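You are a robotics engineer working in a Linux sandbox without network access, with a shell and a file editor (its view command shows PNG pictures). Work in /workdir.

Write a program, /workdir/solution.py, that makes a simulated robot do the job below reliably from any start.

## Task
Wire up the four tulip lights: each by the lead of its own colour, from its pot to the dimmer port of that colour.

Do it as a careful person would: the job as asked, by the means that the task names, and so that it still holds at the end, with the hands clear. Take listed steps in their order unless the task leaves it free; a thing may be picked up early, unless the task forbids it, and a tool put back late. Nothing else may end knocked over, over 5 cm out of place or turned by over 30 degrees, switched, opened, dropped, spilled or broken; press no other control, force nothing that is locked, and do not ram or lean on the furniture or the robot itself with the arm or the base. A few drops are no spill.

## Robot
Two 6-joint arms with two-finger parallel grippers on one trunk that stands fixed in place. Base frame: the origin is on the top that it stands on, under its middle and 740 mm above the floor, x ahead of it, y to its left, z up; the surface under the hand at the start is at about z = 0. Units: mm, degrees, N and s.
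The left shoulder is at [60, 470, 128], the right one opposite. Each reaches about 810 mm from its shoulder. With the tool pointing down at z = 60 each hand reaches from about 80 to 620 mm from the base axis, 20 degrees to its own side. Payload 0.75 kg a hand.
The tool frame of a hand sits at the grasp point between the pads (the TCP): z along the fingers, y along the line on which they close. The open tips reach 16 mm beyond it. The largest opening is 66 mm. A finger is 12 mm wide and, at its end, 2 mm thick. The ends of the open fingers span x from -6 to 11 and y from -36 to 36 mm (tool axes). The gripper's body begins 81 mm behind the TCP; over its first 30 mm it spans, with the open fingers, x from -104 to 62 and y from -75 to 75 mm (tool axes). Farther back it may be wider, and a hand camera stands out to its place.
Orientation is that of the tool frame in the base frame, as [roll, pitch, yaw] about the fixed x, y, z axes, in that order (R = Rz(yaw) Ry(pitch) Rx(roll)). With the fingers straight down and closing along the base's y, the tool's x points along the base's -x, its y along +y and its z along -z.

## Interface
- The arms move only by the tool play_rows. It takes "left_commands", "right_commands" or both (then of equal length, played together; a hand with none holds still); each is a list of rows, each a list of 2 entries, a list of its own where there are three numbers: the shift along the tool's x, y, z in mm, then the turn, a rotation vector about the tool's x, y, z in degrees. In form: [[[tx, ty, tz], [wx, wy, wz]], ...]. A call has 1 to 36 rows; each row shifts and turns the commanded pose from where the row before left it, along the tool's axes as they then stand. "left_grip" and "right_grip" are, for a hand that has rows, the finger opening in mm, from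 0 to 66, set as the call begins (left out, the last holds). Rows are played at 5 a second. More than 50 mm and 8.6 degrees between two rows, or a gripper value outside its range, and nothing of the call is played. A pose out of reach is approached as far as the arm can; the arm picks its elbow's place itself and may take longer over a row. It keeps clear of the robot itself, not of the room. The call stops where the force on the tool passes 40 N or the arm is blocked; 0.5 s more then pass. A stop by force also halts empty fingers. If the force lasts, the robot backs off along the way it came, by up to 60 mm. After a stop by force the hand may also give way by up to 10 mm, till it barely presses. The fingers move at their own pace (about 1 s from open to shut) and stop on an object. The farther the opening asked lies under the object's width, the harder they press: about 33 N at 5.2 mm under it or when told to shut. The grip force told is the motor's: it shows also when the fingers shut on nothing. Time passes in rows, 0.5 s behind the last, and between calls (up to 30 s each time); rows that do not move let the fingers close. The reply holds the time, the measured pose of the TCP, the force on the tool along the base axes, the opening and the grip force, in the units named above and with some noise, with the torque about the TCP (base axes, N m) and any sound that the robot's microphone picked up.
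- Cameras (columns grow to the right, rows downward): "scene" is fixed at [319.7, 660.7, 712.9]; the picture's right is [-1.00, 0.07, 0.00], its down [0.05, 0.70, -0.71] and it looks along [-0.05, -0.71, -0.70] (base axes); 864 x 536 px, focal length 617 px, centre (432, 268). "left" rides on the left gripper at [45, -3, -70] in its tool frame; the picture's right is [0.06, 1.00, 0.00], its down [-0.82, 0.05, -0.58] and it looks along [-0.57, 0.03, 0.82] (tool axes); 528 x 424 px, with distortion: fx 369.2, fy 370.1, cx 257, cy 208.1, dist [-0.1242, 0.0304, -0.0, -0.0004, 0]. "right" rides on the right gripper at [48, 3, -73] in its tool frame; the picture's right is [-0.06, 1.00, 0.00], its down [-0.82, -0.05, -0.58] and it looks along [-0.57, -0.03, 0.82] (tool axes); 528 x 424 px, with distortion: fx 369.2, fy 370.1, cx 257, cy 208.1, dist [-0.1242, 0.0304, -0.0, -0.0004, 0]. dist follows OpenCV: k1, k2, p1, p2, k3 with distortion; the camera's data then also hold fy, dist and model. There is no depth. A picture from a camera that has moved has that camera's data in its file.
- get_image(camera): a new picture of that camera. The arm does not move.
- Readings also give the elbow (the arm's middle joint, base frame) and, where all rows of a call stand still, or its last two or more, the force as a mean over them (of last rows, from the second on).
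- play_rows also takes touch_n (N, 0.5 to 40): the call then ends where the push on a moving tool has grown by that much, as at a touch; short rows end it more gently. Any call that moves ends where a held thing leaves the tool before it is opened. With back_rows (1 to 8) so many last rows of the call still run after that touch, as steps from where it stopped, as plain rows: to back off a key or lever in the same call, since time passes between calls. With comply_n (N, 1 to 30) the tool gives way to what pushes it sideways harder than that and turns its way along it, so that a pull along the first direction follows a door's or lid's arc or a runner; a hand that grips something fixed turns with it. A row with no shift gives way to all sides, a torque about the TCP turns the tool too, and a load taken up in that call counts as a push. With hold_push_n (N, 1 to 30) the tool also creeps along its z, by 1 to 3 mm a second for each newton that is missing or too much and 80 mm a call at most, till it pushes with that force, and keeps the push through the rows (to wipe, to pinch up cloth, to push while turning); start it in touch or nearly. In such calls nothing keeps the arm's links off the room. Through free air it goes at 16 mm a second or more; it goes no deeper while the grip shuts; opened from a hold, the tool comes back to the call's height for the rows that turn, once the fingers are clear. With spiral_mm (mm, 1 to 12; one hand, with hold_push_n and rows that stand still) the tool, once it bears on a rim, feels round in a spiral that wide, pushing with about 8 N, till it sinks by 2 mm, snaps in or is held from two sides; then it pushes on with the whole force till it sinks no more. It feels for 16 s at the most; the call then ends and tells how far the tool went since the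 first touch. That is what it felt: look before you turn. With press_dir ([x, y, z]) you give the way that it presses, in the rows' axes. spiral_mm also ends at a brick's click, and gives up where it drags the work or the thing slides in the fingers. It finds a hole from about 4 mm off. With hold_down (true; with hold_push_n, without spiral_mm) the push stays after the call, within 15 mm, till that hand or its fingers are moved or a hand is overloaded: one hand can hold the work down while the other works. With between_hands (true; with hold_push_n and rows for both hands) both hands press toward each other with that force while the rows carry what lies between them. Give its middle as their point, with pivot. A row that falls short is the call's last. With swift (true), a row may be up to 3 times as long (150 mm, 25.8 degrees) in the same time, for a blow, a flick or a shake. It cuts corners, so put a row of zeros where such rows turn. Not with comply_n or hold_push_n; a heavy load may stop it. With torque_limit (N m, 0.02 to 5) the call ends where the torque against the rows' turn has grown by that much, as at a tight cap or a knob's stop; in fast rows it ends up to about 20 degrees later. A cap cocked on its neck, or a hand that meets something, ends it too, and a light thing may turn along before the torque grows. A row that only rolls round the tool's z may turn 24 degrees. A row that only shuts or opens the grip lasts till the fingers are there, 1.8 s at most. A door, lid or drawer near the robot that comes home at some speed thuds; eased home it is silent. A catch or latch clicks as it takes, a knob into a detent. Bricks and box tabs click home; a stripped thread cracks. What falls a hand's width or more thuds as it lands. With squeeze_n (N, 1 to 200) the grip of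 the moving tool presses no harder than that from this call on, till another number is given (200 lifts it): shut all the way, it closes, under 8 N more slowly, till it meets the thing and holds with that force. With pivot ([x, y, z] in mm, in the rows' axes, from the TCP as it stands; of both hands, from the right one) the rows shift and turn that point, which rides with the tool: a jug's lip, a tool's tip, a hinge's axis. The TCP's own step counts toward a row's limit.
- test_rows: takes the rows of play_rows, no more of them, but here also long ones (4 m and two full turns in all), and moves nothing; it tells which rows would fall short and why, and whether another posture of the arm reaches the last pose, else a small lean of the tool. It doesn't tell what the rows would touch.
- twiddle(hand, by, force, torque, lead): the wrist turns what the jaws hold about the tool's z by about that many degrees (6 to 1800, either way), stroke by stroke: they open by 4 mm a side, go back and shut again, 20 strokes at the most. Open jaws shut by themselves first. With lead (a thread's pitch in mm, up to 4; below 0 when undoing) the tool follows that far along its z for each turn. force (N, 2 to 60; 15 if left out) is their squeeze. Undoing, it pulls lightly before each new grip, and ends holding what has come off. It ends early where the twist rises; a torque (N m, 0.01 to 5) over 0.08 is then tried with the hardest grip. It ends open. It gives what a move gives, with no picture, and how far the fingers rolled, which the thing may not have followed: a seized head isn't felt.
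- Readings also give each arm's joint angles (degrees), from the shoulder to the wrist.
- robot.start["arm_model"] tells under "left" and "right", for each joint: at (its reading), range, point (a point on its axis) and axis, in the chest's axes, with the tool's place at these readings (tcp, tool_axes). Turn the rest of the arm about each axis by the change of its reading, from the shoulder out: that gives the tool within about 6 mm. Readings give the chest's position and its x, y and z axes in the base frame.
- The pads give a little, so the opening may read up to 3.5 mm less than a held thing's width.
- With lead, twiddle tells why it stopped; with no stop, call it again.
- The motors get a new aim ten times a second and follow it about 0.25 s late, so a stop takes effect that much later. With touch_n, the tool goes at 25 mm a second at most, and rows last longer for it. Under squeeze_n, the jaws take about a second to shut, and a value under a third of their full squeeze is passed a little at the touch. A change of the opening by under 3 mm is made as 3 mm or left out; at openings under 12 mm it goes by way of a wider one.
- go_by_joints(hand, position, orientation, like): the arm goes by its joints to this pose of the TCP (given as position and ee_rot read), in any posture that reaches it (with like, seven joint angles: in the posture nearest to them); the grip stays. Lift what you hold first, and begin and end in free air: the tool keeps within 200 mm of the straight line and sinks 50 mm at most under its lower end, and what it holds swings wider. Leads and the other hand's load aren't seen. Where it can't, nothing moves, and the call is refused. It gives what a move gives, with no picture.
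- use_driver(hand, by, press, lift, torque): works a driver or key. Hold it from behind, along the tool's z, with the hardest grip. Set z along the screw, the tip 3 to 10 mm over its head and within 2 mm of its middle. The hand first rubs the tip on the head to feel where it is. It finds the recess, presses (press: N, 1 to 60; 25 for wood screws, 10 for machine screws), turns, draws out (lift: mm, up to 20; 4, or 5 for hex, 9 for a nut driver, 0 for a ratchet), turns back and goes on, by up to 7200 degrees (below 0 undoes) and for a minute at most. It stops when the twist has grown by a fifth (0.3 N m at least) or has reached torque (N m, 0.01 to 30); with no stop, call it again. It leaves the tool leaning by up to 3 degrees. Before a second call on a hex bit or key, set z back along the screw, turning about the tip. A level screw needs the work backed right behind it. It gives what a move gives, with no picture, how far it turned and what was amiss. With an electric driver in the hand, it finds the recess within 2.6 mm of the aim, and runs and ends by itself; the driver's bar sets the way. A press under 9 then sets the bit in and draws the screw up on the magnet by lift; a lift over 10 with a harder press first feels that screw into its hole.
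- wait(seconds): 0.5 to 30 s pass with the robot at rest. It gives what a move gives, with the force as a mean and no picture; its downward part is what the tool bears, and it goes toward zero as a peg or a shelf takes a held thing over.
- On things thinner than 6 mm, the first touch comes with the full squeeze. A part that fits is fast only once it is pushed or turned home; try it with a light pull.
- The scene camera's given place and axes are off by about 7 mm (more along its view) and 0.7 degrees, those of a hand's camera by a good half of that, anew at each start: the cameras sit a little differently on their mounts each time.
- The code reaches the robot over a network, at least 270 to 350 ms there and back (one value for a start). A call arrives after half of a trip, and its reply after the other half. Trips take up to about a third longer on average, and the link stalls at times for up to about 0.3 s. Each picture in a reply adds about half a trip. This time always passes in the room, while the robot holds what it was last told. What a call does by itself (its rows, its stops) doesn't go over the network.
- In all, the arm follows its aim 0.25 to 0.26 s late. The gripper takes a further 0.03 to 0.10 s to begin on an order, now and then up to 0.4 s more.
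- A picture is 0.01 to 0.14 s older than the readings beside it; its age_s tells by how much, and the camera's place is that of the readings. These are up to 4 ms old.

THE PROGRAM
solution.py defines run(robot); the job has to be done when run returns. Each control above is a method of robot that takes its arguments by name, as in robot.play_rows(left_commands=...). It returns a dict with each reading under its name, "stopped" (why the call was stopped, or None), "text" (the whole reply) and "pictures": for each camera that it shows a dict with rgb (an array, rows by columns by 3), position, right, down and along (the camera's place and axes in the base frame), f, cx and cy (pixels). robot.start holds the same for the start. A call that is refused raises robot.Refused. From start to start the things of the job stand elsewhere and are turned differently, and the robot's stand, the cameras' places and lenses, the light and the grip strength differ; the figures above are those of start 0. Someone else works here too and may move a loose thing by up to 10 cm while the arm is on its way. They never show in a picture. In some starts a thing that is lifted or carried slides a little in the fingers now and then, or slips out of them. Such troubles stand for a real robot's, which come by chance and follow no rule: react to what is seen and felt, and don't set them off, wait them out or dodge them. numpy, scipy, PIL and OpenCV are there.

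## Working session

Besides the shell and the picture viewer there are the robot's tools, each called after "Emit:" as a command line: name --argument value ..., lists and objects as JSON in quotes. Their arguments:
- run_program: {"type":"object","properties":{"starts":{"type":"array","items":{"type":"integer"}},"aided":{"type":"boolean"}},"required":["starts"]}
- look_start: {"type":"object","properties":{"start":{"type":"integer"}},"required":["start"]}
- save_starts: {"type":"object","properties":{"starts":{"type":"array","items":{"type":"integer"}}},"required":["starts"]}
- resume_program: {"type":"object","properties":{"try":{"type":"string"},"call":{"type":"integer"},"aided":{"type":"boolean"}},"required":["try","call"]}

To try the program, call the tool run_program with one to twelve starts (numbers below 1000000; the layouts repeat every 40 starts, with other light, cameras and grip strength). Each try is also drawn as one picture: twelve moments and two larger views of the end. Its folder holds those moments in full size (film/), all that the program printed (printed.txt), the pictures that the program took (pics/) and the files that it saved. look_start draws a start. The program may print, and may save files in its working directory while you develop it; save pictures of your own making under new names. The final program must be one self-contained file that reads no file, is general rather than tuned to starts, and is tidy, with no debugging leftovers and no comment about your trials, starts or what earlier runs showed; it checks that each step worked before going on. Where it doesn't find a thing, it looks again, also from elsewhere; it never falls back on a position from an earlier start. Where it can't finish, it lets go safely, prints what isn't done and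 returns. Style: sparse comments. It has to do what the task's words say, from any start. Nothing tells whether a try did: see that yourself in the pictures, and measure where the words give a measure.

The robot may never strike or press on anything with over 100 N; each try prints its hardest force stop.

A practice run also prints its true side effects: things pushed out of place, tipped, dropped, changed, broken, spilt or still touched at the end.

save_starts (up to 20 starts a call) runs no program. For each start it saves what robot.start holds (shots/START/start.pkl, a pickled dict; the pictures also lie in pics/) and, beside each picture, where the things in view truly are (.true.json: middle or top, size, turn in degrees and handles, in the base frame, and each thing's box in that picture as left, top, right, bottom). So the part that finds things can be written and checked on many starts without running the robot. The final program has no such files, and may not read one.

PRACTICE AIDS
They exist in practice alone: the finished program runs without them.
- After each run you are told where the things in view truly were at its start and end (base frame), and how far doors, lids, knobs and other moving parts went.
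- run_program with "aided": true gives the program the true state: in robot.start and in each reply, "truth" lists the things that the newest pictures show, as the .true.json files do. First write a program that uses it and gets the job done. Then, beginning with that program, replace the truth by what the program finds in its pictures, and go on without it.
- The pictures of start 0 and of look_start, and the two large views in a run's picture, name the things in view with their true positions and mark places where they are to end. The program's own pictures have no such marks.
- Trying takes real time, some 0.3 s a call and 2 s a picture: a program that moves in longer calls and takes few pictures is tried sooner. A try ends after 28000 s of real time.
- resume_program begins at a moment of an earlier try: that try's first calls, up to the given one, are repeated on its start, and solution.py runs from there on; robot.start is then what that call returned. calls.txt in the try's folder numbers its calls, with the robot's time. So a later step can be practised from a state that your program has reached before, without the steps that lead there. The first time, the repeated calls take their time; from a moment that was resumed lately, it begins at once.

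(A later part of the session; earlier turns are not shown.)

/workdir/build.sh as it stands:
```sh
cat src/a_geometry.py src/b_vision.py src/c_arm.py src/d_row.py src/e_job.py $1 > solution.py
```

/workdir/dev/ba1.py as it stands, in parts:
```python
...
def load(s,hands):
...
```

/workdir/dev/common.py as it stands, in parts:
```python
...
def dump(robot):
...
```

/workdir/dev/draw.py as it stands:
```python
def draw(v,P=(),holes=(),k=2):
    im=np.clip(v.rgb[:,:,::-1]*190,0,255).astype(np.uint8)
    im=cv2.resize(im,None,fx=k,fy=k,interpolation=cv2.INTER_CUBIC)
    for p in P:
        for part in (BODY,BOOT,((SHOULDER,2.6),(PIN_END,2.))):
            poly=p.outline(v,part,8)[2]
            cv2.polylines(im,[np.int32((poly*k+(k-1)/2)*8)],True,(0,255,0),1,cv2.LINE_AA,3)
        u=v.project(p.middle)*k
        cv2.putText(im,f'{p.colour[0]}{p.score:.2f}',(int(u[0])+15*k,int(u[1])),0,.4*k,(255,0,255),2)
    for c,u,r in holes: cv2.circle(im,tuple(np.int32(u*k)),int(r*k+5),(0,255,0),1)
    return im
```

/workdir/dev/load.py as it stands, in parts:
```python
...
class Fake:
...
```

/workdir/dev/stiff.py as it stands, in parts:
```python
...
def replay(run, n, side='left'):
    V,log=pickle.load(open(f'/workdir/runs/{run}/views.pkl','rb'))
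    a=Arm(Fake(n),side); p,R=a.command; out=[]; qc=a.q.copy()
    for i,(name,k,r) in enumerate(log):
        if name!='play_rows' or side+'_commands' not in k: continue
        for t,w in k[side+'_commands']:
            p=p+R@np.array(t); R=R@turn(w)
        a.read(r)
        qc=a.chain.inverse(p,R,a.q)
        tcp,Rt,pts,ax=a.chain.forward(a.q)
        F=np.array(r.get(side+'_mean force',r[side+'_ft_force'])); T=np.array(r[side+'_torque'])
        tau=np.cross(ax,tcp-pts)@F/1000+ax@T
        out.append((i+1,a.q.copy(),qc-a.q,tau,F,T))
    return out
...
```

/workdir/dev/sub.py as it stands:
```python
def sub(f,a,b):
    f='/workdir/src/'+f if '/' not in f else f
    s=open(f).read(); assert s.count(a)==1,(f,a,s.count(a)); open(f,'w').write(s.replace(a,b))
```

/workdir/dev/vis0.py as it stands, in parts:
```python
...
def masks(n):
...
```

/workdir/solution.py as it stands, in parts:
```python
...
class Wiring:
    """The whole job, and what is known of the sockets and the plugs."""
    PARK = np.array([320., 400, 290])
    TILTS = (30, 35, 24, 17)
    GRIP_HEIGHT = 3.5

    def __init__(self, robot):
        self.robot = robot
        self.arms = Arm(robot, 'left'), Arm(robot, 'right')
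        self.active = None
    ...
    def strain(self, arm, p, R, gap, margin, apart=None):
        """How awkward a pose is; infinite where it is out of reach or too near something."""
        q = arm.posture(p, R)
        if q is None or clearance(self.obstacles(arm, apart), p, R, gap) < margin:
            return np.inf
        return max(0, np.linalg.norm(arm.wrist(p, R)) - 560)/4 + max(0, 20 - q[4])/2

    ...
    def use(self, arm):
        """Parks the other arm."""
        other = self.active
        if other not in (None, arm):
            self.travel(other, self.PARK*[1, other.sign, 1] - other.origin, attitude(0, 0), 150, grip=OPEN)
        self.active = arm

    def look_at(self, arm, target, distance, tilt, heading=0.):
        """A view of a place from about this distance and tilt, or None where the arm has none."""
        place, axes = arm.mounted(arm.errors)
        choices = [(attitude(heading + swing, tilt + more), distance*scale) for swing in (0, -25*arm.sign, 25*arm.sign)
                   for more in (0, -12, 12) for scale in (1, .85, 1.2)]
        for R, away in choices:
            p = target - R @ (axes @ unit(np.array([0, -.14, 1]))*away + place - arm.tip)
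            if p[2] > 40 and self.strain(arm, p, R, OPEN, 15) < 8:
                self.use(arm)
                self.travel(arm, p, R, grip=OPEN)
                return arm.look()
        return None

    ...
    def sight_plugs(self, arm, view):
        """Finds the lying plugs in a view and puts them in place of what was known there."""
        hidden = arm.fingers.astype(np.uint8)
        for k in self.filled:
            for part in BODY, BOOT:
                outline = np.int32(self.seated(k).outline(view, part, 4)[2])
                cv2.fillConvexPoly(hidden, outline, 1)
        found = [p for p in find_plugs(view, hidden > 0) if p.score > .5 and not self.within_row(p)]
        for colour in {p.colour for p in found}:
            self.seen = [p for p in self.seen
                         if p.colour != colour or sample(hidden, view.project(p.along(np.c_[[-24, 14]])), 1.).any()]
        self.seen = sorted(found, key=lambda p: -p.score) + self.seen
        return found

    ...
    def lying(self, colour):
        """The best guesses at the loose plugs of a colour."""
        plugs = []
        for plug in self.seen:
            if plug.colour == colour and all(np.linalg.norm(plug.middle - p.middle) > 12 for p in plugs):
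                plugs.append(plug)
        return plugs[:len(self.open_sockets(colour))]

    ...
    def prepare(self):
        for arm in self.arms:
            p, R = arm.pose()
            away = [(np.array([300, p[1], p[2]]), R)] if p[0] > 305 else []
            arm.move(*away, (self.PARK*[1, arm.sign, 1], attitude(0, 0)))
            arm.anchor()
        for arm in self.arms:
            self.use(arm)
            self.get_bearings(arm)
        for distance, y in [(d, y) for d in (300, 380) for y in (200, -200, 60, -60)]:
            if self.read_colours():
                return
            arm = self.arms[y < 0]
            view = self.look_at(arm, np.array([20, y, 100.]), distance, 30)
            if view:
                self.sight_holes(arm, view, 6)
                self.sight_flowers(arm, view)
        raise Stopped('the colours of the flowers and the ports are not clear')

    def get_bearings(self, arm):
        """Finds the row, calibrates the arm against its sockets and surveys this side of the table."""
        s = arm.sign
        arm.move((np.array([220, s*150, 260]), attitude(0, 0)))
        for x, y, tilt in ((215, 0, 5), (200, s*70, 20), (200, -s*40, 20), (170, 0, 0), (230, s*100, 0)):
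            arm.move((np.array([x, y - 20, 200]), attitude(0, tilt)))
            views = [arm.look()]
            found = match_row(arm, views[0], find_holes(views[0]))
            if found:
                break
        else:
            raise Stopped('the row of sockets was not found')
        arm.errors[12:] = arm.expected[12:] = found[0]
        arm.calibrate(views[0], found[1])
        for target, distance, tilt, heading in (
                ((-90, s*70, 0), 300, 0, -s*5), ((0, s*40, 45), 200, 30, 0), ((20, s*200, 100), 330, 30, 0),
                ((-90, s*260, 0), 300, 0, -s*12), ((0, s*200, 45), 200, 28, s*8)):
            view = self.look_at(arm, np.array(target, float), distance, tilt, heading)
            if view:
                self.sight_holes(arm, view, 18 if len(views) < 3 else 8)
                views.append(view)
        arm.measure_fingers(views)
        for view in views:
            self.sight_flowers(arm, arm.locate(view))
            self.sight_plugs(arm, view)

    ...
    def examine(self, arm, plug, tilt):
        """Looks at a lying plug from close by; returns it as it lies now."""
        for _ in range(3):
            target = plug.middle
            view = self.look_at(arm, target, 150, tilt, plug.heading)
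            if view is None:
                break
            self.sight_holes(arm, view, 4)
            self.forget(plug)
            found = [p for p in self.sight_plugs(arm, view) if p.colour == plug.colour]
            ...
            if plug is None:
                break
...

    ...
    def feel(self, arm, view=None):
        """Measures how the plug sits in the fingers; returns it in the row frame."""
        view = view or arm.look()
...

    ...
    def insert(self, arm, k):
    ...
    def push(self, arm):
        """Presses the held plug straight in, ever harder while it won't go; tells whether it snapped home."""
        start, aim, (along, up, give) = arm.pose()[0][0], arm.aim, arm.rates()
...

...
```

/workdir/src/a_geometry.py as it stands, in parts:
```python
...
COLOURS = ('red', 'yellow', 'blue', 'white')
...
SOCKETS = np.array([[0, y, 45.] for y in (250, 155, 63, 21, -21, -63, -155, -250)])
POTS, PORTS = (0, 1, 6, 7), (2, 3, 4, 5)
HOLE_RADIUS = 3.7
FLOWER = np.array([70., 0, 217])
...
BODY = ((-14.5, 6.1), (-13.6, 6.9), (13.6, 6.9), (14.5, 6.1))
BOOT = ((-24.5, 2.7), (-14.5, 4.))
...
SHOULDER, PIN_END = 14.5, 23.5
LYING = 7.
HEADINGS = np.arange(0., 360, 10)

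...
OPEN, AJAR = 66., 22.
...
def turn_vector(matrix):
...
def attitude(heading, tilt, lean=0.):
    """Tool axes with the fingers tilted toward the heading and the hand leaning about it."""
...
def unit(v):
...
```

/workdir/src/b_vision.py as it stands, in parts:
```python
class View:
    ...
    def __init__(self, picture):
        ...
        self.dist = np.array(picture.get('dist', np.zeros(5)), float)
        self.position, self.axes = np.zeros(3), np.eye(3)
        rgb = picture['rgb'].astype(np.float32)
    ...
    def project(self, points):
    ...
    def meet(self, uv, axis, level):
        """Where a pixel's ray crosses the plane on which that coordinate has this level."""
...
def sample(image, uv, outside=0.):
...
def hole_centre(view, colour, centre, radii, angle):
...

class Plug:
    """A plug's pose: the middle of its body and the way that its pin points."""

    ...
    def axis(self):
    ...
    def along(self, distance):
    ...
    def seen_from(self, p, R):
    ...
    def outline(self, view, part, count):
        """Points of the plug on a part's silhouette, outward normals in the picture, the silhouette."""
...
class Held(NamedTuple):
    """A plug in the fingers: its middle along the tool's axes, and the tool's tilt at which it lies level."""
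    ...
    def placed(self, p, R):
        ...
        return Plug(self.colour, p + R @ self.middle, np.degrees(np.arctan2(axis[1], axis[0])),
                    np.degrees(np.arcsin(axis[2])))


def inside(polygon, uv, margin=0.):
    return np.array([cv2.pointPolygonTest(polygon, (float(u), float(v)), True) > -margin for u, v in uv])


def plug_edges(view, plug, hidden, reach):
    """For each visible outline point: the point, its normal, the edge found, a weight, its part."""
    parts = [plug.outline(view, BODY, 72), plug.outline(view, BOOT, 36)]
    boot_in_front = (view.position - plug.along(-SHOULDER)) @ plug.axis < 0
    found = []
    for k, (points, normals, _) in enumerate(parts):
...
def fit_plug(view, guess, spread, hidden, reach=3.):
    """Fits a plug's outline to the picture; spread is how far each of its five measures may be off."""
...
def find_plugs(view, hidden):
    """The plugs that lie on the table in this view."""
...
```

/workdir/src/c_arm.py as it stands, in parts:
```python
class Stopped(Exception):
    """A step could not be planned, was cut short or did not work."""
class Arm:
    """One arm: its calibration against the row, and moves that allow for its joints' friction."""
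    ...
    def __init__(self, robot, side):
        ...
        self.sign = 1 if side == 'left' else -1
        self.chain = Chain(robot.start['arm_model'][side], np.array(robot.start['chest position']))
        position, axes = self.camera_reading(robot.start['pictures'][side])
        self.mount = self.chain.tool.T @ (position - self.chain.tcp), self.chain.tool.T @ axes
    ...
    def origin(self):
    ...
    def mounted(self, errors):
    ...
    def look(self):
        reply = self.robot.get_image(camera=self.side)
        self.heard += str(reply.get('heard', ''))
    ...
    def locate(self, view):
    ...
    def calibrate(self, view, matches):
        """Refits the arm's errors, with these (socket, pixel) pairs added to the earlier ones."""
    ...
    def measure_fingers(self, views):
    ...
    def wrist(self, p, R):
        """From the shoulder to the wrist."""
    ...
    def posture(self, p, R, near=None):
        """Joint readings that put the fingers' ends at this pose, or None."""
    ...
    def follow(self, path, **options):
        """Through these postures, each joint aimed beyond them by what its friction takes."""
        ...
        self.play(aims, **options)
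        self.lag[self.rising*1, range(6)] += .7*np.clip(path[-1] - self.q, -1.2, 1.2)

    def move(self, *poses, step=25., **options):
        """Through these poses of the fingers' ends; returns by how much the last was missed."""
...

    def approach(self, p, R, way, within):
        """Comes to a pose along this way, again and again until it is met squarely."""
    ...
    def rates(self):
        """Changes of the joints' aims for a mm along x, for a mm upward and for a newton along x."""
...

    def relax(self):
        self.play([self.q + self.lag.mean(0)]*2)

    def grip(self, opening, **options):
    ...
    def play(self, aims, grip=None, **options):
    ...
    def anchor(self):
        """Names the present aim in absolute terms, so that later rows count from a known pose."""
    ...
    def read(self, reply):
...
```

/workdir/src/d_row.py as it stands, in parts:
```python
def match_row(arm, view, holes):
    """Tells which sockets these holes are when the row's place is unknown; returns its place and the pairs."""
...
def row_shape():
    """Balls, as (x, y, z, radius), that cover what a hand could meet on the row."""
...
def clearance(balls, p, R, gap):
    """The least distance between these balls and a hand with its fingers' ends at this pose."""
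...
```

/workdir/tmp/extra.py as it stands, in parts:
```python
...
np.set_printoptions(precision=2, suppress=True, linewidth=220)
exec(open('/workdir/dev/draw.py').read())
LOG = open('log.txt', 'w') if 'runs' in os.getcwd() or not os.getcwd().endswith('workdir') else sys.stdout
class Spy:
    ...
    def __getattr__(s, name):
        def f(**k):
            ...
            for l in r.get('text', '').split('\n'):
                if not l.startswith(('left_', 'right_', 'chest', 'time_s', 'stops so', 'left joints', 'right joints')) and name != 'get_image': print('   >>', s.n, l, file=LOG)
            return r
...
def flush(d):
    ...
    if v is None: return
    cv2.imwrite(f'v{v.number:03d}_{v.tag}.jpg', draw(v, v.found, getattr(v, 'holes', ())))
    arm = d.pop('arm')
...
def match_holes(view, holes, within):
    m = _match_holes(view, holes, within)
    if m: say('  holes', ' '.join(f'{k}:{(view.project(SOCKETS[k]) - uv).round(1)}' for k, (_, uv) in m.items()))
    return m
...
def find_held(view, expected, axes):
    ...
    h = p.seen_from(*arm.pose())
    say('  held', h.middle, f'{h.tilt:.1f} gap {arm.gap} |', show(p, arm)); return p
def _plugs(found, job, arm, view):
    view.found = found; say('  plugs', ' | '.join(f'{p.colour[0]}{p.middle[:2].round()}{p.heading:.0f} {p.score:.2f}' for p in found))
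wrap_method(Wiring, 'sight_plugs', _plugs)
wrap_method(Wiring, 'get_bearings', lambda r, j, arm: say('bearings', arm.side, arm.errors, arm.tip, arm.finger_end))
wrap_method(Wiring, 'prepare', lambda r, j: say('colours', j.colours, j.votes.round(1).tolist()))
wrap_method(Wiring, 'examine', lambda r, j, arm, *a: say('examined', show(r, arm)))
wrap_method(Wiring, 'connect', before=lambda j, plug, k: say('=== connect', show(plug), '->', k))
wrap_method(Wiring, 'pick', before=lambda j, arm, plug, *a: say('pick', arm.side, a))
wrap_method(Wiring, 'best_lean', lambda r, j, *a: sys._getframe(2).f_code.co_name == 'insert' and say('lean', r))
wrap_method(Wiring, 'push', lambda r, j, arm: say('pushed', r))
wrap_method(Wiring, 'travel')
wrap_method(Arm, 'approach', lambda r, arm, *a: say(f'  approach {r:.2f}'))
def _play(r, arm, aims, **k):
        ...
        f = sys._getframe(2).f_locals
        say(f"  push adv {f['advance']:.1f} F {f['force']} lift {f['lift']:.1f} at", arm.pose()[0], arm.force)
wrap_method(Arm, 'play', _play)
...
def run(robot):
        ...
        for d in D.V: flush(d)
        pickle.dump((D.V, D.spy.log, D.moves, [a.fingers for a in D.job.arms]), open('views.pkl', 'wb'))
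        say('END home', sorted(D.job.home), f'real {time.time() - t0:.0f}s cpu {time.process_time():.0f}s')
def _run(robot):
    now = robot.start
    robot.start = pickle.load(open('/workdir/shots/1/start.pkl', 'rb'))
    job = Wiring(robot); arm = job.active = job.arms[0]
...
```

```bash
cd /workdir; python3 - <<'E'
import json,glob
print([max(t['top_z'] for t in (lambda d: d if isinstance(d,list) else d.get('things',d))(json.load(open(glob.glob(f'shots/{n}/pics/*scene*.true.json')[0]))) if 'lead' in t['name']) for n in range(40)])
import sys; sys.path.insert(0,'dev')
from sub import sub
sub('a_geometry.py',"""LYING = 7.
""","""# A plug's middle lies this high on the table, and this far out when it is home.
LYING, SEATED = 7., -13.2
CORD = 370.
""")
sub('b_vision.py','''class Plug:
''','''def find_mouth(view, k, colour):
    """The pixel of one socket's hole, sought where it is expected; None if it is not open to view."""
    angles = np.linspace(0, 2*np.pi, 16, endpoint=False)
    rim = view.project(SOCKETS[k] + HOLE_RADIUS*np.c_[0*angles, np.cos(angles), np.sin(angles)])
    centre, size, angle = cv2.fitEllipse(rim.astype(np.float32))
    for _ in range(4):
        hole = hole_centre(view, colour if k in PORTS else 'clay', np.array(centre), np.array(size)/2, angle)
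        if hole is None:
            return None
        centre = hole[1]
    return centre if .6 < 2*hole[2]/max(size) < 1.1 else None


class Plug:
''')
sub('b_vision.py','''                    np.degrees(np.arcsin(axis[2])))
''','''                    np.degrees(np.arcsin(axis[2])))

    def carried(self, middle, heading=0., lean=0.):
        """The pose of the fingers' ends that holds the plug level with its middle there."""
        R = attitude(heading, self.tilt, lean)
        return middle - R @ self.middle, R


def grasp(colour, tilt, forward):
    """A plug as held by fingers that end this far forward of its middle and halfway below it."""
    return Held(colour, np.array([-forward, 0, LYING/2]) @ attitude(0, tilt), tilt)
''')
sub('c_arm.py','''        self.lag[self.rising*1, range(6)] += .7*np.clip(path[-1] - self.q, -1.2, 1.2)
''','''        self.lag[self.rising*1, range(6)] += .7*np.clip(path[-1] - self.q, -1.2, 1.2)
        self.lag = np.clip(self.lag, -3, 3)
''')
sub('c_arm.py','''    def relax(self):
''','''    def press(self, aims):
        """Plays aims that may well pass the robot's force limit; tells whether they were cut short."""
        try:
            self.play(aims)
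        except Stopped:
            return True
        return False

    def relax(self):
''')
E
cat > src/e_job.py <<'E'


class Wiring:
    """The whole job, and what is known of the sockets and the plugs."""
    # Places for the left hand in the base frame.
    PARK, HUB = np.array([320., 400, 290]), np.array([220., 170, 240])
    TILTS = (30, 35, 24, 17)
    ORDER = (1, 5, 6, 2, 0, 3, 7, 4)
    ATTEMPTS = 36

    def __init__(self, robot):
        self.robot = robot
        self.arms = Arm(robot, 'left'), Arm(robot, 'right')
        self.active = None
        self.row = row_shape()
        self.votes = np.zeros((8, len(COLOURS)))
        self.colours = {}
        self.seen = []
        self.filled, self.home = set(), set()
        self.setbacks = np.zeros(8, int)
        self.held = None

    # Moving about

    def obstacles(self, arm, apart=None):
        stand = [(-arm.origin[0], -arm.origin[1], z, 58 if z < 110 else 28) for z in range(0, 500, 25)]
        plugs = [(x, *SOCKETS[k, 1:], 7) for k in self.filled - {apart} for x in range(-32, 0, 6)]
        return np.vstack([self.row, stand + plugs])

    def strain(self, arm, p, R, gap, margin, apart=None):
        """How awkward a pose is; infinite where it is out of reach or too near something."""
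        q = arm.posture(p, R)
        if q is None or clearance(self.obstacles(arm, apart), p, R, gap) < margin:
            return np.inf
        return max(0, np.linalg.norm(arm.wrist(p, R)) - 560)/4 + max(0, 20 - q[4])/2

    def slack(self, colour, p):
        """Whether a plug of this colour can be here without pulling on the other end of its lead."""
        return all(np.linalg.norm(p - SOCKETS[k] + 38*X) < CORD for k in self.filled if self.colours[k] == colour)

    def plan(self, arm, p, R, height):
        """Postures up, across and down to a pose, as far back from the row as it takes; or None."""
        here, axes = arm.pose()
        balls, gap = self.obstacles(arm), AJAR if self.held else OPEN
        margin = min(12, clearance(balls, here, axes, gap) - 3, clearance(balls, p, R, gap) - 3)
        floor = min(here[2], p[2], height) - 5

        def over(place, back):
            return np.array([min(place[0], -back), place[1], max(place[2], height)])

        def clear(place, axes):
            return (place[2] > floor and clearance(balls, place, axes, gap) > margin
                    and (not self.held or self.slack(self.held.colour, place)))

        hub = self.HUB*[1, arm.sign, 1] - arm.origin, attitude(0, 10)
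        for between in [], [hub]:
            for first, last in ((30, 30), (70, 70), (110, 30), (30, 110), (120, 120), (170, 170), (-99, -99)):
                try:
                    path = arm.path([(over(here, first), axes), *between, (over(p, last), R), (p, R)], 28)
                except Stopped:
                    continue
                if all(clear(*arm.pose(q)) for q in path):
                    return path
        return None

    def travel(self, arm, p, R, height=75., **options):
        path = self.plan(arm, p, R, height)
        if path is None:
            raise Stopped('there is no clear way')
        arm.follow(path, **options)

    def use(self, arm):
        """Parks the other arm."""
        other = self.active
        if other not in (None, arm):
            self.travel(other, self.PARK*[1, other.sign, 1] - other.origin, attitude(0, 0), 150, grip=OPEN)
        self.active = arm

    def look_at(self, arm, target, distance, tilt, heading=0.):
        """A view of a place from about this distance and tilt, or None where the arm has none."""
        place, axes = arm.mounted(arm.errors)
        sight = axes @ unit(np.array([0, -.14, 1]))
        swings = (0, -25*arm.sign, 25*arm.sign, -heading)
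        for swing, more, scale in itertools.product(swings, (0, -12, 12, -24), (1, .85, 1.2, 1.5)):
            R = attitude(heading + swing, tilt + more)
            p = target - R @ (sight*distance*scale + place - arm.tip)
            path = p[2] > 40 and self.strain(arm, p, R, OPEN, 15) < 8 and self.plan(arm, p, R, 85.)
            if path:
                self.use(arm)
                arm.follow(path, grip=OPEN)
                return arm.look()
        return None

    def nearer(self, place):
        """The arms, the one nearer to this place first."""
        return sorted(self.arms, key=lambda arm: -arm.sign*(place[1] + arm.origin[1]))

    # Seeing

    def sight_holes(self, arm, view, within):
        pairs = {k: pair for k, pair in match_holes(view, find_holes(view), within).items() if k not in self.filled}
        for k, (colour, _) in pairs.items():
            if k in PORTS:
                self.votes[k, COLOURS.index(colour)] += 1
        if pairs:
            arm.calibrate(view, [(k, uv) for k, (_, uv) in pairs.items()])
        return pairs

    def sight_flowers(self, arm, view):
        patch = np.array([[0, y, z] for y in range(-16, 17, 4) for z in range(-20, 21, 4)]) + FLOWER
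        for k in POTS:
            uv = view.project(patch + SOCKETS[k]*Y)
            uv = uv[sample(arm.fingers, uv, 1.) < .5]
            if len(uv) > len(patch)/2:
                shares = np.array([sample(view.masks[colour], uv).mean() for colour in COLOURS])
                self.votes[k] += shares if shares[:3].max() < .2 else shares*[1, 1, 1, 0]

    def sight_plugs(self, arm, view):
        """Finds the lying plugs in a view and puts them in place of what was known there."""
        hidden = arm.fingers.astype(np.uint8)
        for k in self.filled:
            for part in BODY, BOOT:
                cv2.fillConvexPoly(hidden, np.int32(self.seated(k).outline(view, part, 4)[2]), 1)
        found = [p for p in find_plugs(view, hidden > 0) if p.score > .5 and (p.middle[0] < 0 or abs(p.middle[1]) > 290)]
        for colour in {p.colour for p in found}:
            self.seen = [p for p in self.seen
                         if p.colour != colour or sample(hidden, view.project(p.along(np.c_[[-24, 14]])), 1.).any()]
        self.seen = sorted(found, key=lambda p: -p.score) + self.seen
        return found

    def sight_seated(self, view, k):
        """Notes how far in a socket's plug is; returns the plug, or None where it is not made out."""
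        clear = np.zeros(view.value.shape, bool)
        plug = max((fit_plug(view, self.seated(k, out), (4, 1.5, .7, 3, 3), clear) for out in (0, 3, 6)),
                   key=lambda p: p.score)
        if plug.score > .5:
            return plug
        if find_mouth(view, k, self.colours[k]) is not None:
            self.filled.discard(k)
        return None

    def seated(self, k, out=0.):
        return Plug(self.colours[k], SOCKETS[k] + X*(SEATED - out), 0)

    def lying(self, colour):
        """The best guesses at the loose plugs of a colour."""
        plugs = []
        for plug in self.seen:
            if plug.colour == colour and all(np.linalg.norm(plug.middle - p.middle) > 12 for p in plugs):
                plugs.append(plug)
        return plugs[:sum(c == colour and k not in self.filled for k, c in self.colours.items())]

    def partner(self, k):
        return next(j for j, colour in self.colours.items() if j != k and colour == self.colours[k])

    def forget(self, plug):
        self.seen = [p for p in self.seen if p.colour != plug.colour or np.linalg.norm(p.middle - plug.middle) > 20]

    def search(self, k):
        """Looks the table over, near this socket's lead first and differently after each setback."""
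        start = (SOCKETS[k] + 2*SOCKETS[self.partner(k)]*(k in PORTS))/(1 + 2*(k in PORTS))*Y - 90*X
        distance, tilt, swing = ((290, 0, 8), (230, 20, 25), (250, 10, -15))[self.setbacks[k] % 3]
        places = [np.array([x, y, 0.]) for x in (-80, -220) for y in range(-385, 386, 110)]
        for place in sorted(places, key=lambda place: np.linalg.norm(place - start)):
            for arm in self.nearer(place):
                view = self.look_at(arm, place, distance, tilt, -arm.sign*swing)
                if view:
                    self.sight_plugs(arm, view)
                    break
            if self.lying(self.colours[k]):
                return
        raise Stopped(f'no loose {self.colours[k]} plug was found')

    # Getting ready

    def prepare(self):
        for arm in self.arms:
            p, R = arm.pose()
            away = [(np.array([300, p[1], p[2]]), R)] if p[0] > 305 else []
            arm.move(*away, (self.PARK*[1, arm.sign, 1], attitude(0, 0)))
            arm.anchor()
        for arm in self.arms:
            self.use(arm)
            self.get_bearings(arm)
        for distance, y in itertools.product((300, 380, 240), (200, -200, 60, -60)):
            if self.read_colours():
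                return
            arm = self.arms[y < 0]
            view = self.look_at(arm, np.array([20, y, 100.]), distance, 30)
            if view:
                self.sight_holes(arm, view, 6)
                self.sight_flowers(arm, view)
        raise Stopped('the colours of the flowers and the ports are not clear')

    def get_bearings(self, arm):
        """Finds the row, calibrates the arm against its sockets and surveys this side of the table."""
        s = arm.sign
        arm.move((self.HUB*[1, s, 1], attitude(0, 0)))
        for x, y, tilt in ((215, 0, 5), (200, s*70, 20), (200, -s*40, 20), (170, 0, 0), (230, s*100, 0)):
            arm.move((np.array([x, y - 20, 200]), attitude(0, tilt)))
            views = [arm.look()]
            found = match_row(arm, views[0], find_holes(views[0]))
            if found:
                break
        else:
            raise Stopped('the row of sockets was not found')
        arm.errors[12:] = arm.expected[12:] = found[0]
        arm.calibrate(views[0], found[1])
        for target, distance, tilt, heading in (
                ((-90, s*70, 0), 300, 0, -s*5), ((0, s*40, 45), 200, 30, 0), ((20, s*200, 100), 330, 30, 0),
                ((-90, s*260, 0), 300, 0, -s*12), ((0, s*200, 45), 200, 28, s*8)):
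            view = self.look_at(arm, np.array(target, float), distance, tilt, heading)
            if view:
                self.sight_holes(arm, view, 18 if len(views) < 3 else 8)
                views.append(view)
        arm.measure_fingers(views)
        for view in views:
            self.sight_flowers(arm, arm.locate(view))
            self.sight_plugs(arm, view)

    def read_colours(self):
        """Gives each colour one pot and one port, once three of each are plain."""
        for group in POTS, PORTS:
            votes = self.votes[list(group)]
            shares = votes/(votes.sum(1, keepdims=True) + .2)
            best = max(itertools.permutations(range(4)), key=lambda order: shares[range(4), order].sum())
            if np.sort(shares[range(4), best])[1] < .5:
                return False
            self.colours.update({k: COLOURS[i] for k, i in zip(group, best)})
        return True

    # Planning

    def pick_strain(self, arm, plug, held):
        p, R = held.carried(plug.middle, plug.heading)
        return self.strain(arm, p, R, AJAR, 2) + self.strain(arm, p + 40*Z - 12*plug.axis, R, AJAR, 0)/4

    def best_lean(self, arm, k, held):
        """The cost and the lean at which the hand best brings a plug home in this socket."""
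        options = []
        for lean in -arm.sign*np.array([0, 10, 20, 30]):
            pose = held.carried(self.seated(k).middle, 0, lean)
            options.append((self.strain(arm, *pose, AJAR, -1, k) + abs(lean)/5, lean))
            if options[-1][0] <= abs(lean)/5 + 2:
                break
        return min(options)

    def route(self, plug, k, arms):
        """The cheapest way for one hand to take this plug to that socket: cost, arm and grasp."""
        best = (np.inf, None, None)
        for arm, tilt, forward in itertools.product(arms, self.TILTS, (3, -3, -8)):
            held, cost = grasp(plug.colour, tilt, forward), abs(tilt - 30)/2 + (3 - forward)
            cost += max(0, np.linalg.norm(arm.wrist(*held.carried(SOCKETS[k]))) - 500)/50
            if cost < best[0]:
                cost += self.pick_strain(arm, plug, held)
            if cost < best[0]:
                cost += self.best_lean(arm, k, held)[0]
            if cost < best[0]:
                best = (cost, arm, held)
        return best

    def free_places(self, plug, near):
        """Places on the table to lay this plug, the roomy ones near that point first."""
        others = [p.along(a) for p in self.seen for a in (-20, 0, 20) if np.linalg.norm(p.middle - plug.middle) > 12]
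        places = [np.array([x, y, LYING]) for x in range(-200, -60, 25) for y in range(-300, 301, 25)]

        def cost(place):
            room = min([np.linalg.norm(place - other) for other in others] + [50])
            return np.linalg.norm(place - near) + 8*(50 - room)

        return sorted((place for place in places if self.slack(plug.colour, place)), key=cost)

    def detour(self, plug, k, arms):
        """An arm, a grasp and a place to lay a plug that has no direct route, so that it gets one."""
        grasps = [grasp(plug.colour, tilt, forward) for tilt in (20, 0, 35, -20, -35) for forward in (0, -8)]
        picks = [(self.pick_strain(arm, plug, held), arm, held) for arm in arms for held in grasps]
        picks = sorted((pick for pick in picks if pick[0] < np.inf), key=lambda pick: pick[0])[:6]
        for place in self.free_places(plug, (plug.middle + SOCKETS[k])/2*Y - 90*X)[:60]:
            for heading in (0, np.copysign(25, plug.heading)):
                laid = Plug(plug.colour, place, heading)
                pick = next((pick for pick in picks if self.pick_strain(pick[1], laid, pick[2]) < 6), None)
                if pick and self.route(laid, k, self.arms)[0] < 9:
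                    return pick[1], pick[2], laid
        raise Stopped(f'a {plug.colour} plug is out of reach')

    def way(self, plug, k, arms):
        """Arm and grasp for this plug, and the place to lay it first if it can't go straight in."""
        _, arm, held = self.route(plug, k, arms)
        return (arm, held, None) if arm else self.detour(plug, k, arms)

    def next_socket(self):
        return min((k for k in self.ORDER if k not in self.home), key=lambda k: self.setbacks[k]//3)

    # Handling

    def examine(self, arm, plug, tilt):
        """Looks at a lying plug from close by; returns it as it lies now."""
        for distance, less in (150, 0), (170, 20), (260, 30), (150, 0):
            view = self.look_at(arm, plug.middle, distance, tilt - less, plug.heading)
            if view is None:
                continue
            self.sight_holes(arm, view, 4)
            self.forget(plug)
            found = [p for p in self.sight_plugs(arm, view) if p.colour == plug.colour]
            before, plug = plug, min(found, key=lambda p: np.linalg.norm(p.middle - plug.middle), default=plug)
            if found and distance < 200 and np.linalg.norm(plug.middle - before.middle) < 25:
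                return plug
        self.forget(plug)
        raise Stopped(f'a {plug.colour} plug is not where it was seen')

    def pick(self, arm, plug, held):
        p, R = held.carried(plug.middle*[1, 1, 0] + LYING*Z, plug.heading)
        above = p + 40*Z - 12*plug.axis
        self.forget(plug)
        if np.linalg.norm(turn_vector(arm.pose()[1].T @ R)) > 15:
            self.travel(arm, above, R)
        arm.move((above, R), step=12, grip=AJAR)
        arm.approach(p + 14*Z, R, -14*Z, 1.)
        arm.move((p, R), step=4)
        self.take(arm, plug)
        arm.move((above, R), step=10)

    def take(self, arm, plug):
        arm.grip(0)
        if not 10 < arm.gap < 15:
            raise Stopped(f'a {plug.colour} plug was missed')
        self.held = plug.seen_from(*arm.pose())
        self.feel(arm)

    def feel(self, arm, view=None):
        """Measures how the plug sits in the fingers; returns it in the row frame."""
        view = view or arm.look()
        here, axes = arm.pose()
        plug = find_held(view, self.held.placed(here, axes), axes)
        if arm.gap < 9 or plug.score < .45:
            raise Stopped(f'a {plug.colour} plug does not sit right in the fingers')
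        self.held = plug.seen_from(here, axes)
        return plug

    def lay(self, arm, laid):
        """Lowers the held plug to this place on the table and lets go."""
        R = attitude(laid.heading, np.clip(self.held.tilt, -35, 40))
        plug = self.held.placed(np.zeros(3), R)
        p = laid.middle - plug.middle + Z*(1 + 20*abs(plug.axis[2]))
        p[2] = max(p[2], LYING/2)
        self.travel(arm, p + 25*Z, R)
        arm.move((p, R), step=5)
        self.let_go(arm)
        self.seen.insert(0, laid)

    def let_go(self, arm):
        arm.grip(AJAR)
        self.held = None
        p, R = arm.pose()
        arm.move((p - 12*R[:, 2], R), (p - 40*R[:, 2] - 12*X, R), step=8)

    def line_up(self, arm, k):
        """Brings the held plug's pin squarely before the socket's hole."""
        for _ in range(4):
            cost, lean = self.best_lean(arm, k, self.held)
            if cost == np.inf or self.held.middle[2] > -3:
                raise Stopped(f'a {self.held.colour} plug has shifted in the fingers')
            mouth = SOCKETS[k]
            if np.linalg.norm(arm.pose()[0] - mouth) > 30:
                self.travel(arm, *self.held.carried(mouth - X*(PIN_END + 40), 0, lean))
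            arm.move(self.held.carried(mouth - X*(PIN_END + 20), 0, lean), step=6)
            view = arm.look()
            hole = find_mouth(view, k, self.colours[k])
            if hole is not None:
                arm.calibrate(view, [(k, hole)])
                mouth = view.meet(hole, 0, 0.)
            if abs(self.feel(arm, view).rise) > 8:
                continue
            arm.approach(*self.held.carried(mouth - X*(PIN_END + 2.5), 0, lean), 15*X, .5)
            plug = self.feel(arm)
            if np.linalg.norm((plug.along(PIN_END) - mouth)[1:]) < 1.3 and abs(plug.rise) < 2.5:
                return
        raise Stopped('a plug would not line up with its socket')

    def push(self, arm, k):
        """Presses the held plug straight in, ever harder while it won't go; tells whether it snapped home."""
        start, aim, (along, up, give) = arm.pose()[0][0], arm.aim, arm.rates()
        advance = force = lift = 0.
        arm.heard, cut = '', False
        for _ in range(36):
            snapped = 'snap' in arm.heard
            goal = aim + along*(advance + 1.5) + up*lift
            cut = arm.press([goal + give*min(force, 18)]*2*cut + [goal + give*force]*3)
            moved = arm.pose()[0][0] - start - advance
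            advance += max(moved, 0)
            if advance > 6:
                self.filled.add(k)
            if snapped and moved < .4:
                break
            if 'snap' in arm.heard:
                force = min(force, 20)
            elif moved < 1:
                force += 3 + force//18
                if force < 12:
                    continue
                plug = self.feel(arm)
                lift += np.clip(.5*plug.rise, -1.5, 1.5)
                on_rim = force > 15 and plug.middle[0] < SEATED - 7.5
                if on_rim or force > 56 or plug.middle[0] > SEATED - .4 or arm.pose()[0][0] > -4:
                    break
        arm.relax()
        return 'snap' in arm.heard

    def finish(self, arm, k):
        """Pushes the lined-up plug home, lets go and sees how far in it is."""
        snapped = self.push(arm, k)
        if not snapped and self.feel(arm).middle[0] < SEATED - 7:
            self.filled.discard(k)
            raise Stopped('a plug did not find its hole')
        self.filled.add(k)
        self.let_go(arm)
        plug = self.sight_seated(arm.look(), k)
        if plug is None or plug.middle[0] < SEATED - (1.2 if snapped else .7):
            raise Stopped(f'a {self.colours[k]} plug is not home')
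        self.home.add(k)

    def connect(self, k):
        """Takes a loose plug to this socket."""
        colour, side = self.colours[k], SOCKETS[k, 1] - SOCKETS[self.partner(k), 1]
        if not self.lying(colour):
            self.search(k)
        plug = max(self.lying(colour), key=lambda p: p.middle[1]*side)
        try:
            arm, held, _ = self.way(plug, k, self.arms)
        except Stopped:
            self.forget(plug)
            raise
        plug = self.examine(arm, plug, held.tilt)
        chosen, held, laid = self.way(plug, k, [arm] if self.route(plug, k, [arm])[1] else self.arms)
        if chosen is not arm:
            arm, plug = chosen, self.examine(chosen, plug, held.tilt)
        self.pick(arm, plug, held)
        if laid:
            return self.lay(arm, laid)
        self.line_up(arm, k)
        self.finish(arm, k)

    def reseat(self, k):
        """Takes a new hold of a plug that may be short of home, and pushes it on."""
        held = grasp(self.colours[k], 30, -3)
        ways = [(arm, *self.best_lean(arm, k, held)) for arm in self.nearer(SOCKETS[k])]
        ways = [way for way in ways if way[1] < np.inf] or ways
        arm, _, lean = ways[self.setbacks[k]//3 % len(ways)]
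        view = self.look_at(arm, self.seated(k).middle, 150 + 20*(self.setbacks[k] % 3), 30)
        if view:
            self.sight_holes(arm, view, 4)
        plug = view and self.sight_seated(view, k)
        if not plug:
            raise Stopped(f'no {self.colours[k]} plug is seen in its socket')
        if plug.middle[0] > SEATED - .7:
            return self.home.add(k)
        p, R = held.carried(plug.middle, 0, lean)
        arm.move((p - 30*R[:, 2] - 12*X, R), step=12, grip=AJAR)
        arm.approach(p, R, 12*X, .5)
        self.take(arm, plug)
        self.finish(arm, k)

    def recover(self):
        """After a setback: leaves a held plug in its socket or on the table, and draws the hand clear."""
        arm = self.active
        if self.held and arm.gap > 9:
            plug = self.held.placed(*arm.pose())
            if plug.middle[2] > 15 and plug.middle[0] < SEATED - 7:
                if plug.middle[0] > -45:
                    p, R = arm.pose()
                    arm.move((p - 25*X, R), step=6)
                for place in self.free_places(plug, plug.middle*[1, 1, 0])[:40]:
                    laid = Plug(plug.colour, place, plug.heading)
                    if self.pick_strain(arm, laid, grasp(plug.colour, np.clip(self.held.tilt, -35, 40), 0)) < 8:
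                        return self.lay(arm, laid)
        if arm.gap < OPEN - 10:
            self.let_go(arm)

    def inspect(self):
        """Looks all the plugs over once more, in case later work has pulled one out."""
        for group in (0, 1), (2, 3), (4, 5), (6, 7):
            place = SOCKETS[list(group)].mean(0) + SEATED*X
            for arm in self.nearer(place):
                view = self.look_at(arm, place, 220, 30)
                if view:
                    for k in group:
                        plug = self.sight_seated(view, k)
                        if plug is None or plug.middle[0] < SEATED - 2.5:
                            self.home.discard(k)
                    break

    def work(self):
        self.prepare()
        inspections = 0
        for _ in range(self.ATTEMPTS):
            k = self.next_socket()
            try:
                (self.reseat if k in self.filled else self.connect)(k)
            except Stopped:
                self.setbacks[k] += 1
                self.recover()
            if len(self.home) == 8 and inspections < 2:
                inspections += 1
                self.inspect()
            if len(self.home) == 8:
                break
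        self.use(None)


def run(robot):
    Wiring(robot).work()
E
cat > dev/hooks.py <<'E'


import pickle, os, sys, traceback, time, copy
np.set_printoptions(precision=2, suppress=True, linewidth=220)
exec(open('/workdir/dev/draw.py').read())
LOG = sys.stdout if os.getcwd().endswith('workdir') else open('log.txt', 'w')
class Spy:
    def __init__(s, robot): s.r = robot; s.start = robot.start; s.Refused = robot.Refused; s.n = 0; s.log = []; s.truth = None; s.t = 0; s.grip = 0
    def __getattr__(s, name):
        def f(**k):
            r = getattr(s.r, name)(**k); s.n += 1
            s.log.append((name, k, {a: b for a, b in r.items() if a != 'pictures'}))
            s.truth = r.get('truth'); s.t = r.get('time_s', s.t); s.grip = max(s.grip, r.get('left_grasp_force', 0), r.get('right_grasp_force', 0))
            for l in r.get('text', '').split('\n'):
                if not l.startswith(('left_', 'right_', 'chest', 'time_s', 'stops so', 'left joints', 'right joints')) and name != 'get_image': print('   >>', s.n, l[:110], file=LOG)
            return r
        return f
D = type('D', (), dict(V=[], spy=None, job=None, moves=[], states={}, story=[], force=0))
def say(*a): print(f'[{D.spy.n} v{len(D.V) - 1}]', *a, flush=True, file=LOG)
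def tell(a): D.story.append(a)
def truth(colour, near):
    T = [t for t in (D.spy.truth or []) if t['name'] == colour + ' plug']
    if not T: return ''
    t = min(T, key=lambda t: np.linalg.norm(np.array(t['centre']) - near))
    return f"T{(np.array(t['centre']) - near).round(1)} h{t.get('yaw') + 90:.0f} r{t.get('tilt') - 90}"
def show(p, arm=None):
    if p is None: return 'None'
    return f'{p.colour} {p.middle.round(1)} h{p.heading:.1f} r{p.rise:.1f} s{p.score:.2f} ' + (truth(p.colour, p.middle + arm.origin) if arm else '')
def wrap_method(cls, name, after=None, before=None):
    old = getattr(cls, name)
    def new(self, *a, **k):
        if before: before(self, *a, **k)
        try: r = old(self, *a, **k)
        except Stopped as e:
            if name in ('connect', 'reseat', 'recover', 'prepare', 'inspect'): say(name, 'STOPPED', e); tell(f'!{D.spy.n}:{str(e)[:60]}')
            raise
        if after: after(r, self, *a, **k)
        return r
    setattr(cls, name, new)
def _look(v, arm):
    v.number = len(D.V); v.found = []; v.tag = sys._getframe(2).f_code.co_name
    if v.tag in ('look_at', 'feel'): v.tag += '_' + sys._getframe(3).f_code.co_name
    D.V.append(dict(side=arm.side, view=v, gap=arm.gap, call=D.spy.n, truth=D.spy.truth, arm=arm, pose=arm.pose(), held=D.job.held and tuple(D.job.held)))
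    if len(D.V) > 8: flush(D.V[-9])
def flush(d):
    v = d.pop('view', None)
    if v is None: return
    cv2.imwrite(f'v{v.number:03d}_{v.tag}.jpg', draw(v, v.found, getattr(v, 'holes', ())), [1, 80])
    arm = d.pop('arm')
    d.update(jpg=cv2.imencode('.png', np.clip(v.rgb*160, 0, 255).astype(np.uint8)[::8, ::8])[1], tag=v.tag, origin=arm.origin.copy(), found=[p.__dict__ for p in v.found], **{k: getattr(v, k) for k in ('position', 'axes', 'q', 'focal', 'centre', 'dist')})
wrap_method(Arm, 'look', _look)
_fit_holes = find_holes
def find_holes(view):
    view.holes = _fit_holes(view); return view.holes
_match_holes = match_holes
def match_holes(view, holes, within):
    m = _match_holes(view, holes, within)
    if m: say('  holes', ' '.join(f'{k}:{(view.project(SOCKETS[k]) - uv).round(1)}' for k, (_, uv) in m.items()))
    return m
_find_mouth = find_mouth
def find_mouth(view, k, colour):
    uv = _find_mouth(view, k, colour)
    say('  mouth', k, None if uv is None else (view.meet(uv, 0, 0.) - SOCKETS[k])[1:])
    if uv is None: tell('nomouth')
    else: view.holes = [(colour, uv, 8)]
    return uv
_find_held = find_held
def find_held(view, expected, axes):
    p = _find_held(view, expected, axes); view.found = [p]; arm = D.job.active
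    h = p.seen_from(*arm.pose())
    say('  held', h.middle.round(1), f'{h.tilt:.1f} gap {arm.gap} |', show(p, arm)); return p
def _plugs(found, job, arm, view):
    view.found = found; say('  plugs', ' | '.join(f'{p.colour[0]}{p.middle[:2].round()}{p.heading:.0f} {p.score:.2f}' for p in found))
def snapshot(job):
    keep = {k: v for k, v in job.__dict__.items() if k not in ('robot', 'arms', 'active', 'row')}
    keep['seen'] = [p.__dict__ for p in job.seen]; keep['held'] = job.held and tuple(job.held)
    arms = [{k: v for k, v in a.__dict__.items() if k not in ('robot', 'chain', 'fingers')} for a in job.arms]
    D.states[D.spy.n] = copy.deepcopy((keep, arms, job.active and job.arms.index(job.active)))
def restore(robot, run, call):
    """The job as it was at this call of that run."""
    V, log, moves, fingers, states = pickle.load(open(f'/workdir/runs/{run}/views.pkl', 'rb'))
    robot.start = pickle.load(open(f'/workdir/runs/{run}/start.pkl', 'rb'))
    job = Wiring(robot); keep, arms, active = states[call]
    job.__dict__.update(keep); job.seen = [Plug(**p) for p in keep['seen']]; job.held = keep['held'] and Held(*keep['held'])
    for a, d, f in zip(job.arms, arms, fingers): a.__dict__.update(d); a.fingers = f
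    job.active = None if active is None else job.arms[active]
    return job
wrap_method(Wiring, 'sight_plugs', _plugs)
wrap_method(Wiring, 'get_bearings', lambda r, j, arm: say('bearings', arm.side, arm.errors, arm.tip, arm.finger_end))
wrap_method(Wiring, 'prepare', lambda r, j: say('colours', ''.join(j.colours[k][0] for k in range(8)), j.votes.max(1)))
wrap_method(Wiring, 'examine', lambda r, j, arm, *a: say('examined', show(r, arm)))
def _job(name):
    def f(j, k): snapshot(j); say('===', name, k, j.colours[k]); tell(f'| {name[0]}{k}')
    return f
wrap_method(Wiring, 'connect', before=_job('connect'))
wrap_method(Wiring, 'reseat', before=_job('reseat'))
wrap_method(Wiring, 'recover', before=lambda j: (snapshot(j), say('recover')))
wrap_method(Wiring, 'inspect', before=lambda j: (snapshot(j), say('=== inspect'), tell('| inspect')))
wrap_method(Wiring, 'search', before=lambda j, k: (say('search'), tell('search')))
wrap_method(Wiring, 'lay', before=lambda j, arm, laid: (say('lay', show(laid)), tell('lay')))
wrap_method(Wiring, 'pick', before=lambda j, arm, plug, held: (say('pick', arm.side, held), tell(arm.side[0].upper() + (f'{held.tilt}' if held.tilt != 30 else ''))))
def _lean(r, j, *a):
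    if sys._getframe(2).f_code.co_name == 'line_up' and r[1]: say('lean', r); tell(f'lean{r[1]}')
wrap_method(Wiring, 'best_lean', _lean)
def _pushed(r, j, arm, k): say('pushed', r); tell(f'F{D.force:.0f}' + '' if r else f'F{D.force:.0f}nosnap'); D.force = 0
wrap_method(Wiring, 'push', _pushed, before=lambda j, *a: snapshot(j))
def _seated(r, j, view, k):
    if r: view.found = view.found + [r]
    say('seated', k, show(r, j.active))
    if r is None or abs(r.middle[0] - SEATED) > .8: tell(f'x{k}:{r and round(r.middle[0], 1)}')
wrap_method(Wiring, 'sight_seated', _seated)
wrap_method(Arm, 'approach', lambda r, arm, *a: say(f'  approach {r:.2f}'))
def _press(r, arm, aims):
    f = sys._getframe(2).f_locals; D.force = max(D.force, f['force'])
    say(f"  push adv {f['advance']:.1f} F {f['force']} lift {f['lift']:.1f} at", arm.pose()[0].round(1), arm.force.round(), 'CUT'*r)
wrap_method(Arm, 'press', _press)
wrap_method(Arm, 'play', lambda r, arm, aims, **k: D.moves.append((arm.side, sys._getframe(2).f_code.co_name, D.spy.n, np.array(aims), arm.q.copy(), arm.force, arm.rising.copy())))
_init = Wiring.__init__
def _new(self, robot): _init(self, robot); D.job = self
Wiring.__init__ = _new
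_run = run
def run(robot):
    D.spy = Spy(robot); t0 = time.time()
    if 'arm_model' in robot.start: pickle.dump(robot.start, open('start.pkl', 'wb'))
    try: _run(D.spy)
    except Exception: traceback.print_exc(file=LOG); print('CRASH', traceback.format_exc()[-300:])
    finally:
        for d in D.V: flush(d)
        pickle.dump((D.V, D.spy.log, D.moves, [a.fingers for a in D.job.arms], D.states), open('views.pkl', 'wb'))
        end = f'home {len(D.job.home)} grip {D.spy.grip} row {D.job.arms[0].origin.round()} real {time.time() - t0:.0f}s ' + ' '.join(D.story)
        say('END', end); print(end)
E
sh build.sh dev/hooks.py; python3 -c "import solution"; ls runs/013_start1/pics | head -5; du -sh runs/013_start1; df -h /workdir | tail -1
```

```text
[7.0, 7.0, 7.0, 7.0, 7.0, 7.0, 7.0, 7.0, 7.0, 8.0, 10.0, 7.0, 8.0, 7.0, 7.0, 7.0, 7.0, 7.0, 7.0, 7.0, 7.0, 7.0, 7.0, 7.0, 7.0, 17.0, 7.0, 9.0, 7.0, 7.0, 7.0, 8.0, 7.0, 7.0, 7.0, 7.0, 7.0, 7.0, 7.0, 8.0]
000_left.json
000_left.png
000_right.json
000_right.png
000_scene.json
75M	runs/013_start1
/dev/vda        252G  2.3G   79G   3% /
```

```bash
cd /workdir; cat > dev/dry.py <<'E'
import sys,time
exec(open('/workdir/dev/load.py').read()); exec(open('/workdir/src/e_job.py').read())
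lay=pickle.load(open('tmp/lay.pkl','rb')); O=pickle.load(open('tmp/origins.pkl','rb'))
try: O.update(pickle.load(open('tmp/true_origins.pkl','rb')))
except Exception: pass
COL={0: 'red', 1: 'white', 2: 'yellow', 3: 'red', 4: 'blue', 5: 'white', 6: 'yellow', 7: 'blue'}
class DArm(Arm):
    def play(s,aims,grip=None,**k):
        s.q=s.aim=aims[-1]; s.rows=getattr(s,'rows',0)+len(aims)
        if grip is not None: s.gap=max(grip,12.5)
    def follow(s,path,**k): s.play(path,**k)
    def look(s): return True
    def anchor(s): pass
class Dry(Wiring):
    def __init__(s,n,plugs):
        super().__init__(Fake(n)); s.arms=DArm(s.robot,'left'),DArm(s.robot,'right'); s.o=O[n]; s.seen=plugs; s.story=[]
    def prepare(s):
        s.colours=COL
        for a in s.arms: a.move((s.PARK*[1,a.sign,1],attitude(0,0)))
        for a in s.arms:
            s.use(a); g=a.sign
            a.move((s.HUB*[1,g,1],attitude(0,0))); a.move((np.array([215,-20,200]),attitude(0,5))); a.errors[12:]=s.o
            for i,(t,d,tilt,h) in enumerate((((-90, g*70, 0), 300, 0, -g*5), ((0, g*40, 45), 200, 30, 0), ((20, g*200, 100), 330, 30, 0),((-90, g*260, 0), 300, 0, -g*12), ((0, g*200, 45), 200, 28, g*8))):
                if not s.look_at(a,np.array(t,float),d,tilt,h): s.story.append(f'noview{a.side[0]}{i}')
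    def examine(s,arm,plug,tilt):
        if not s.look_at(arm,plug.middle,150,tilt,plug.heading): raise Stopped('no close view')
        return plug
    def search(s,k): raise Stopped('lost')
    def feel(s,arm,view=None): return s.held.placed(*arm.pose())
    def finish(s,arm,k):
        arm.move(s.held.carried(s.seated(k).middle,0,s.best_lean(arm,k,s.held)[1])); s.filled.add(k); s.let_go(arm); s.home.add(k)
    def sight_seated(s,view,k): return s.seated(k)
    def lay(s,arm,laid): s.story.append('lay'); super().lay(arm,laid)
    def connect(s,k):
        try: super().connect(k)
        except Stopped as e:
            if str(e)!='lost': s.story.append(f'{k}:{e}')
            raise
find_mouth=lambda *a: None
rng=np.random.default_rng(int(sys.argv[2]) if len(sys.argv)>2 else 0)
for n in range(40):
    t=time.time()
    P=[Plug(c,np.array([x,y,7])-O[n],h,score=1) for c,x,y,h in lay[n]]
    for p in P:
        p.middle[0]=min(p.middle[0],-24)
        if sys.argv[1]=='wild' and rng.random()<.4:
            p.middle[:2]+=rng.uniform(-70,70,2); p.middle[0]=np.clip(p.middle[0],-230,-35); p.heading=rng.uniform(-180,180)
    job=Dry(n,P); keep=[f'{p.colour[0]}{p.middle[:2].round()}{p.heading:.0f}' for p in P]
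    try: job.work()
    except Stopped as e: job.story.append(f'CRASH {e}')
    if len(job.home)<8 or [x for x in job.story if x!='lay']: print(n,O[n][:2],len(job.home),f'{time.time()-t:.0f}s',job.story, [k for k in keep if any(k[0]==COL[j][0] for j in set(range(8))-job.home)])
E
time python3 dev/dry.py plain
```

```text
6 [470. -60.] 8 2s ['7:a blue plug has shifted in the fingers', 'lay'] []
10 [465. -41.] 7 1s ['4:a blue plug is out of reach', 'CRASH out of reach'] ['b[ -46. -205.]-36', 'b[ -87. -262.]-36']
11 [463. -30.] 7 1s ['4:a blue plug is out of reach', 'CRASH out of reach'] ['b[ -24. -193.]-21', 'b[ -41. -260.]-22']
14 [344. -79.] 8 1s ['6:a yellow plug has shifted in the fingers', 'lay', '2:a yellow plug has shifted in the fingers', 'lay'] []
18 [ 341. -117.] 8 1s ['3:a red plug has shifted in the fingers', 'lay'] []
20 [391.  22.] 7 1s ['4:a blue plug is out of reach', 'CRASH out of reach'] ['b[ -26. -201.]-18', 'b[ -48. -270.]-18']
26 [374.  11.] 7 1s ['4:a blue plug is out of reach', 'CRASH out of reach'] ['b[ -24. -221.]-37', 'b[ -39. -278.]-37']
27 [ 319. -140.] 8 1s ['2:a yellow plug has shifted in the fingers', 'lay'] []
29 [359. -14.] 7 1s ['7:there is no clear way', 'CRASH out of reach'] ['b[ -95. -234.]7', 'b[ -86. -305.]7']
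31 [450.  10.] 8 2s ['4:a blue plug has shifted in the fingers', 'lay'] []
34 [387. -68.] 8 2s ['4:a blue plug has shifted in the fingers', 'lay'] []
35 [447.  47.] 7 1s ['5:a white plug is out of reach', 'CRASH out of reach'] ['w[-24. 189.]-19', 'w[-25. 121.]-19']
39 [391. -83.] 8 2s ['5:a white plug has shifted in the fingers', 'lay'] []
real	0m52.961s
user	0m52.816s
sys	0m0.126s
```

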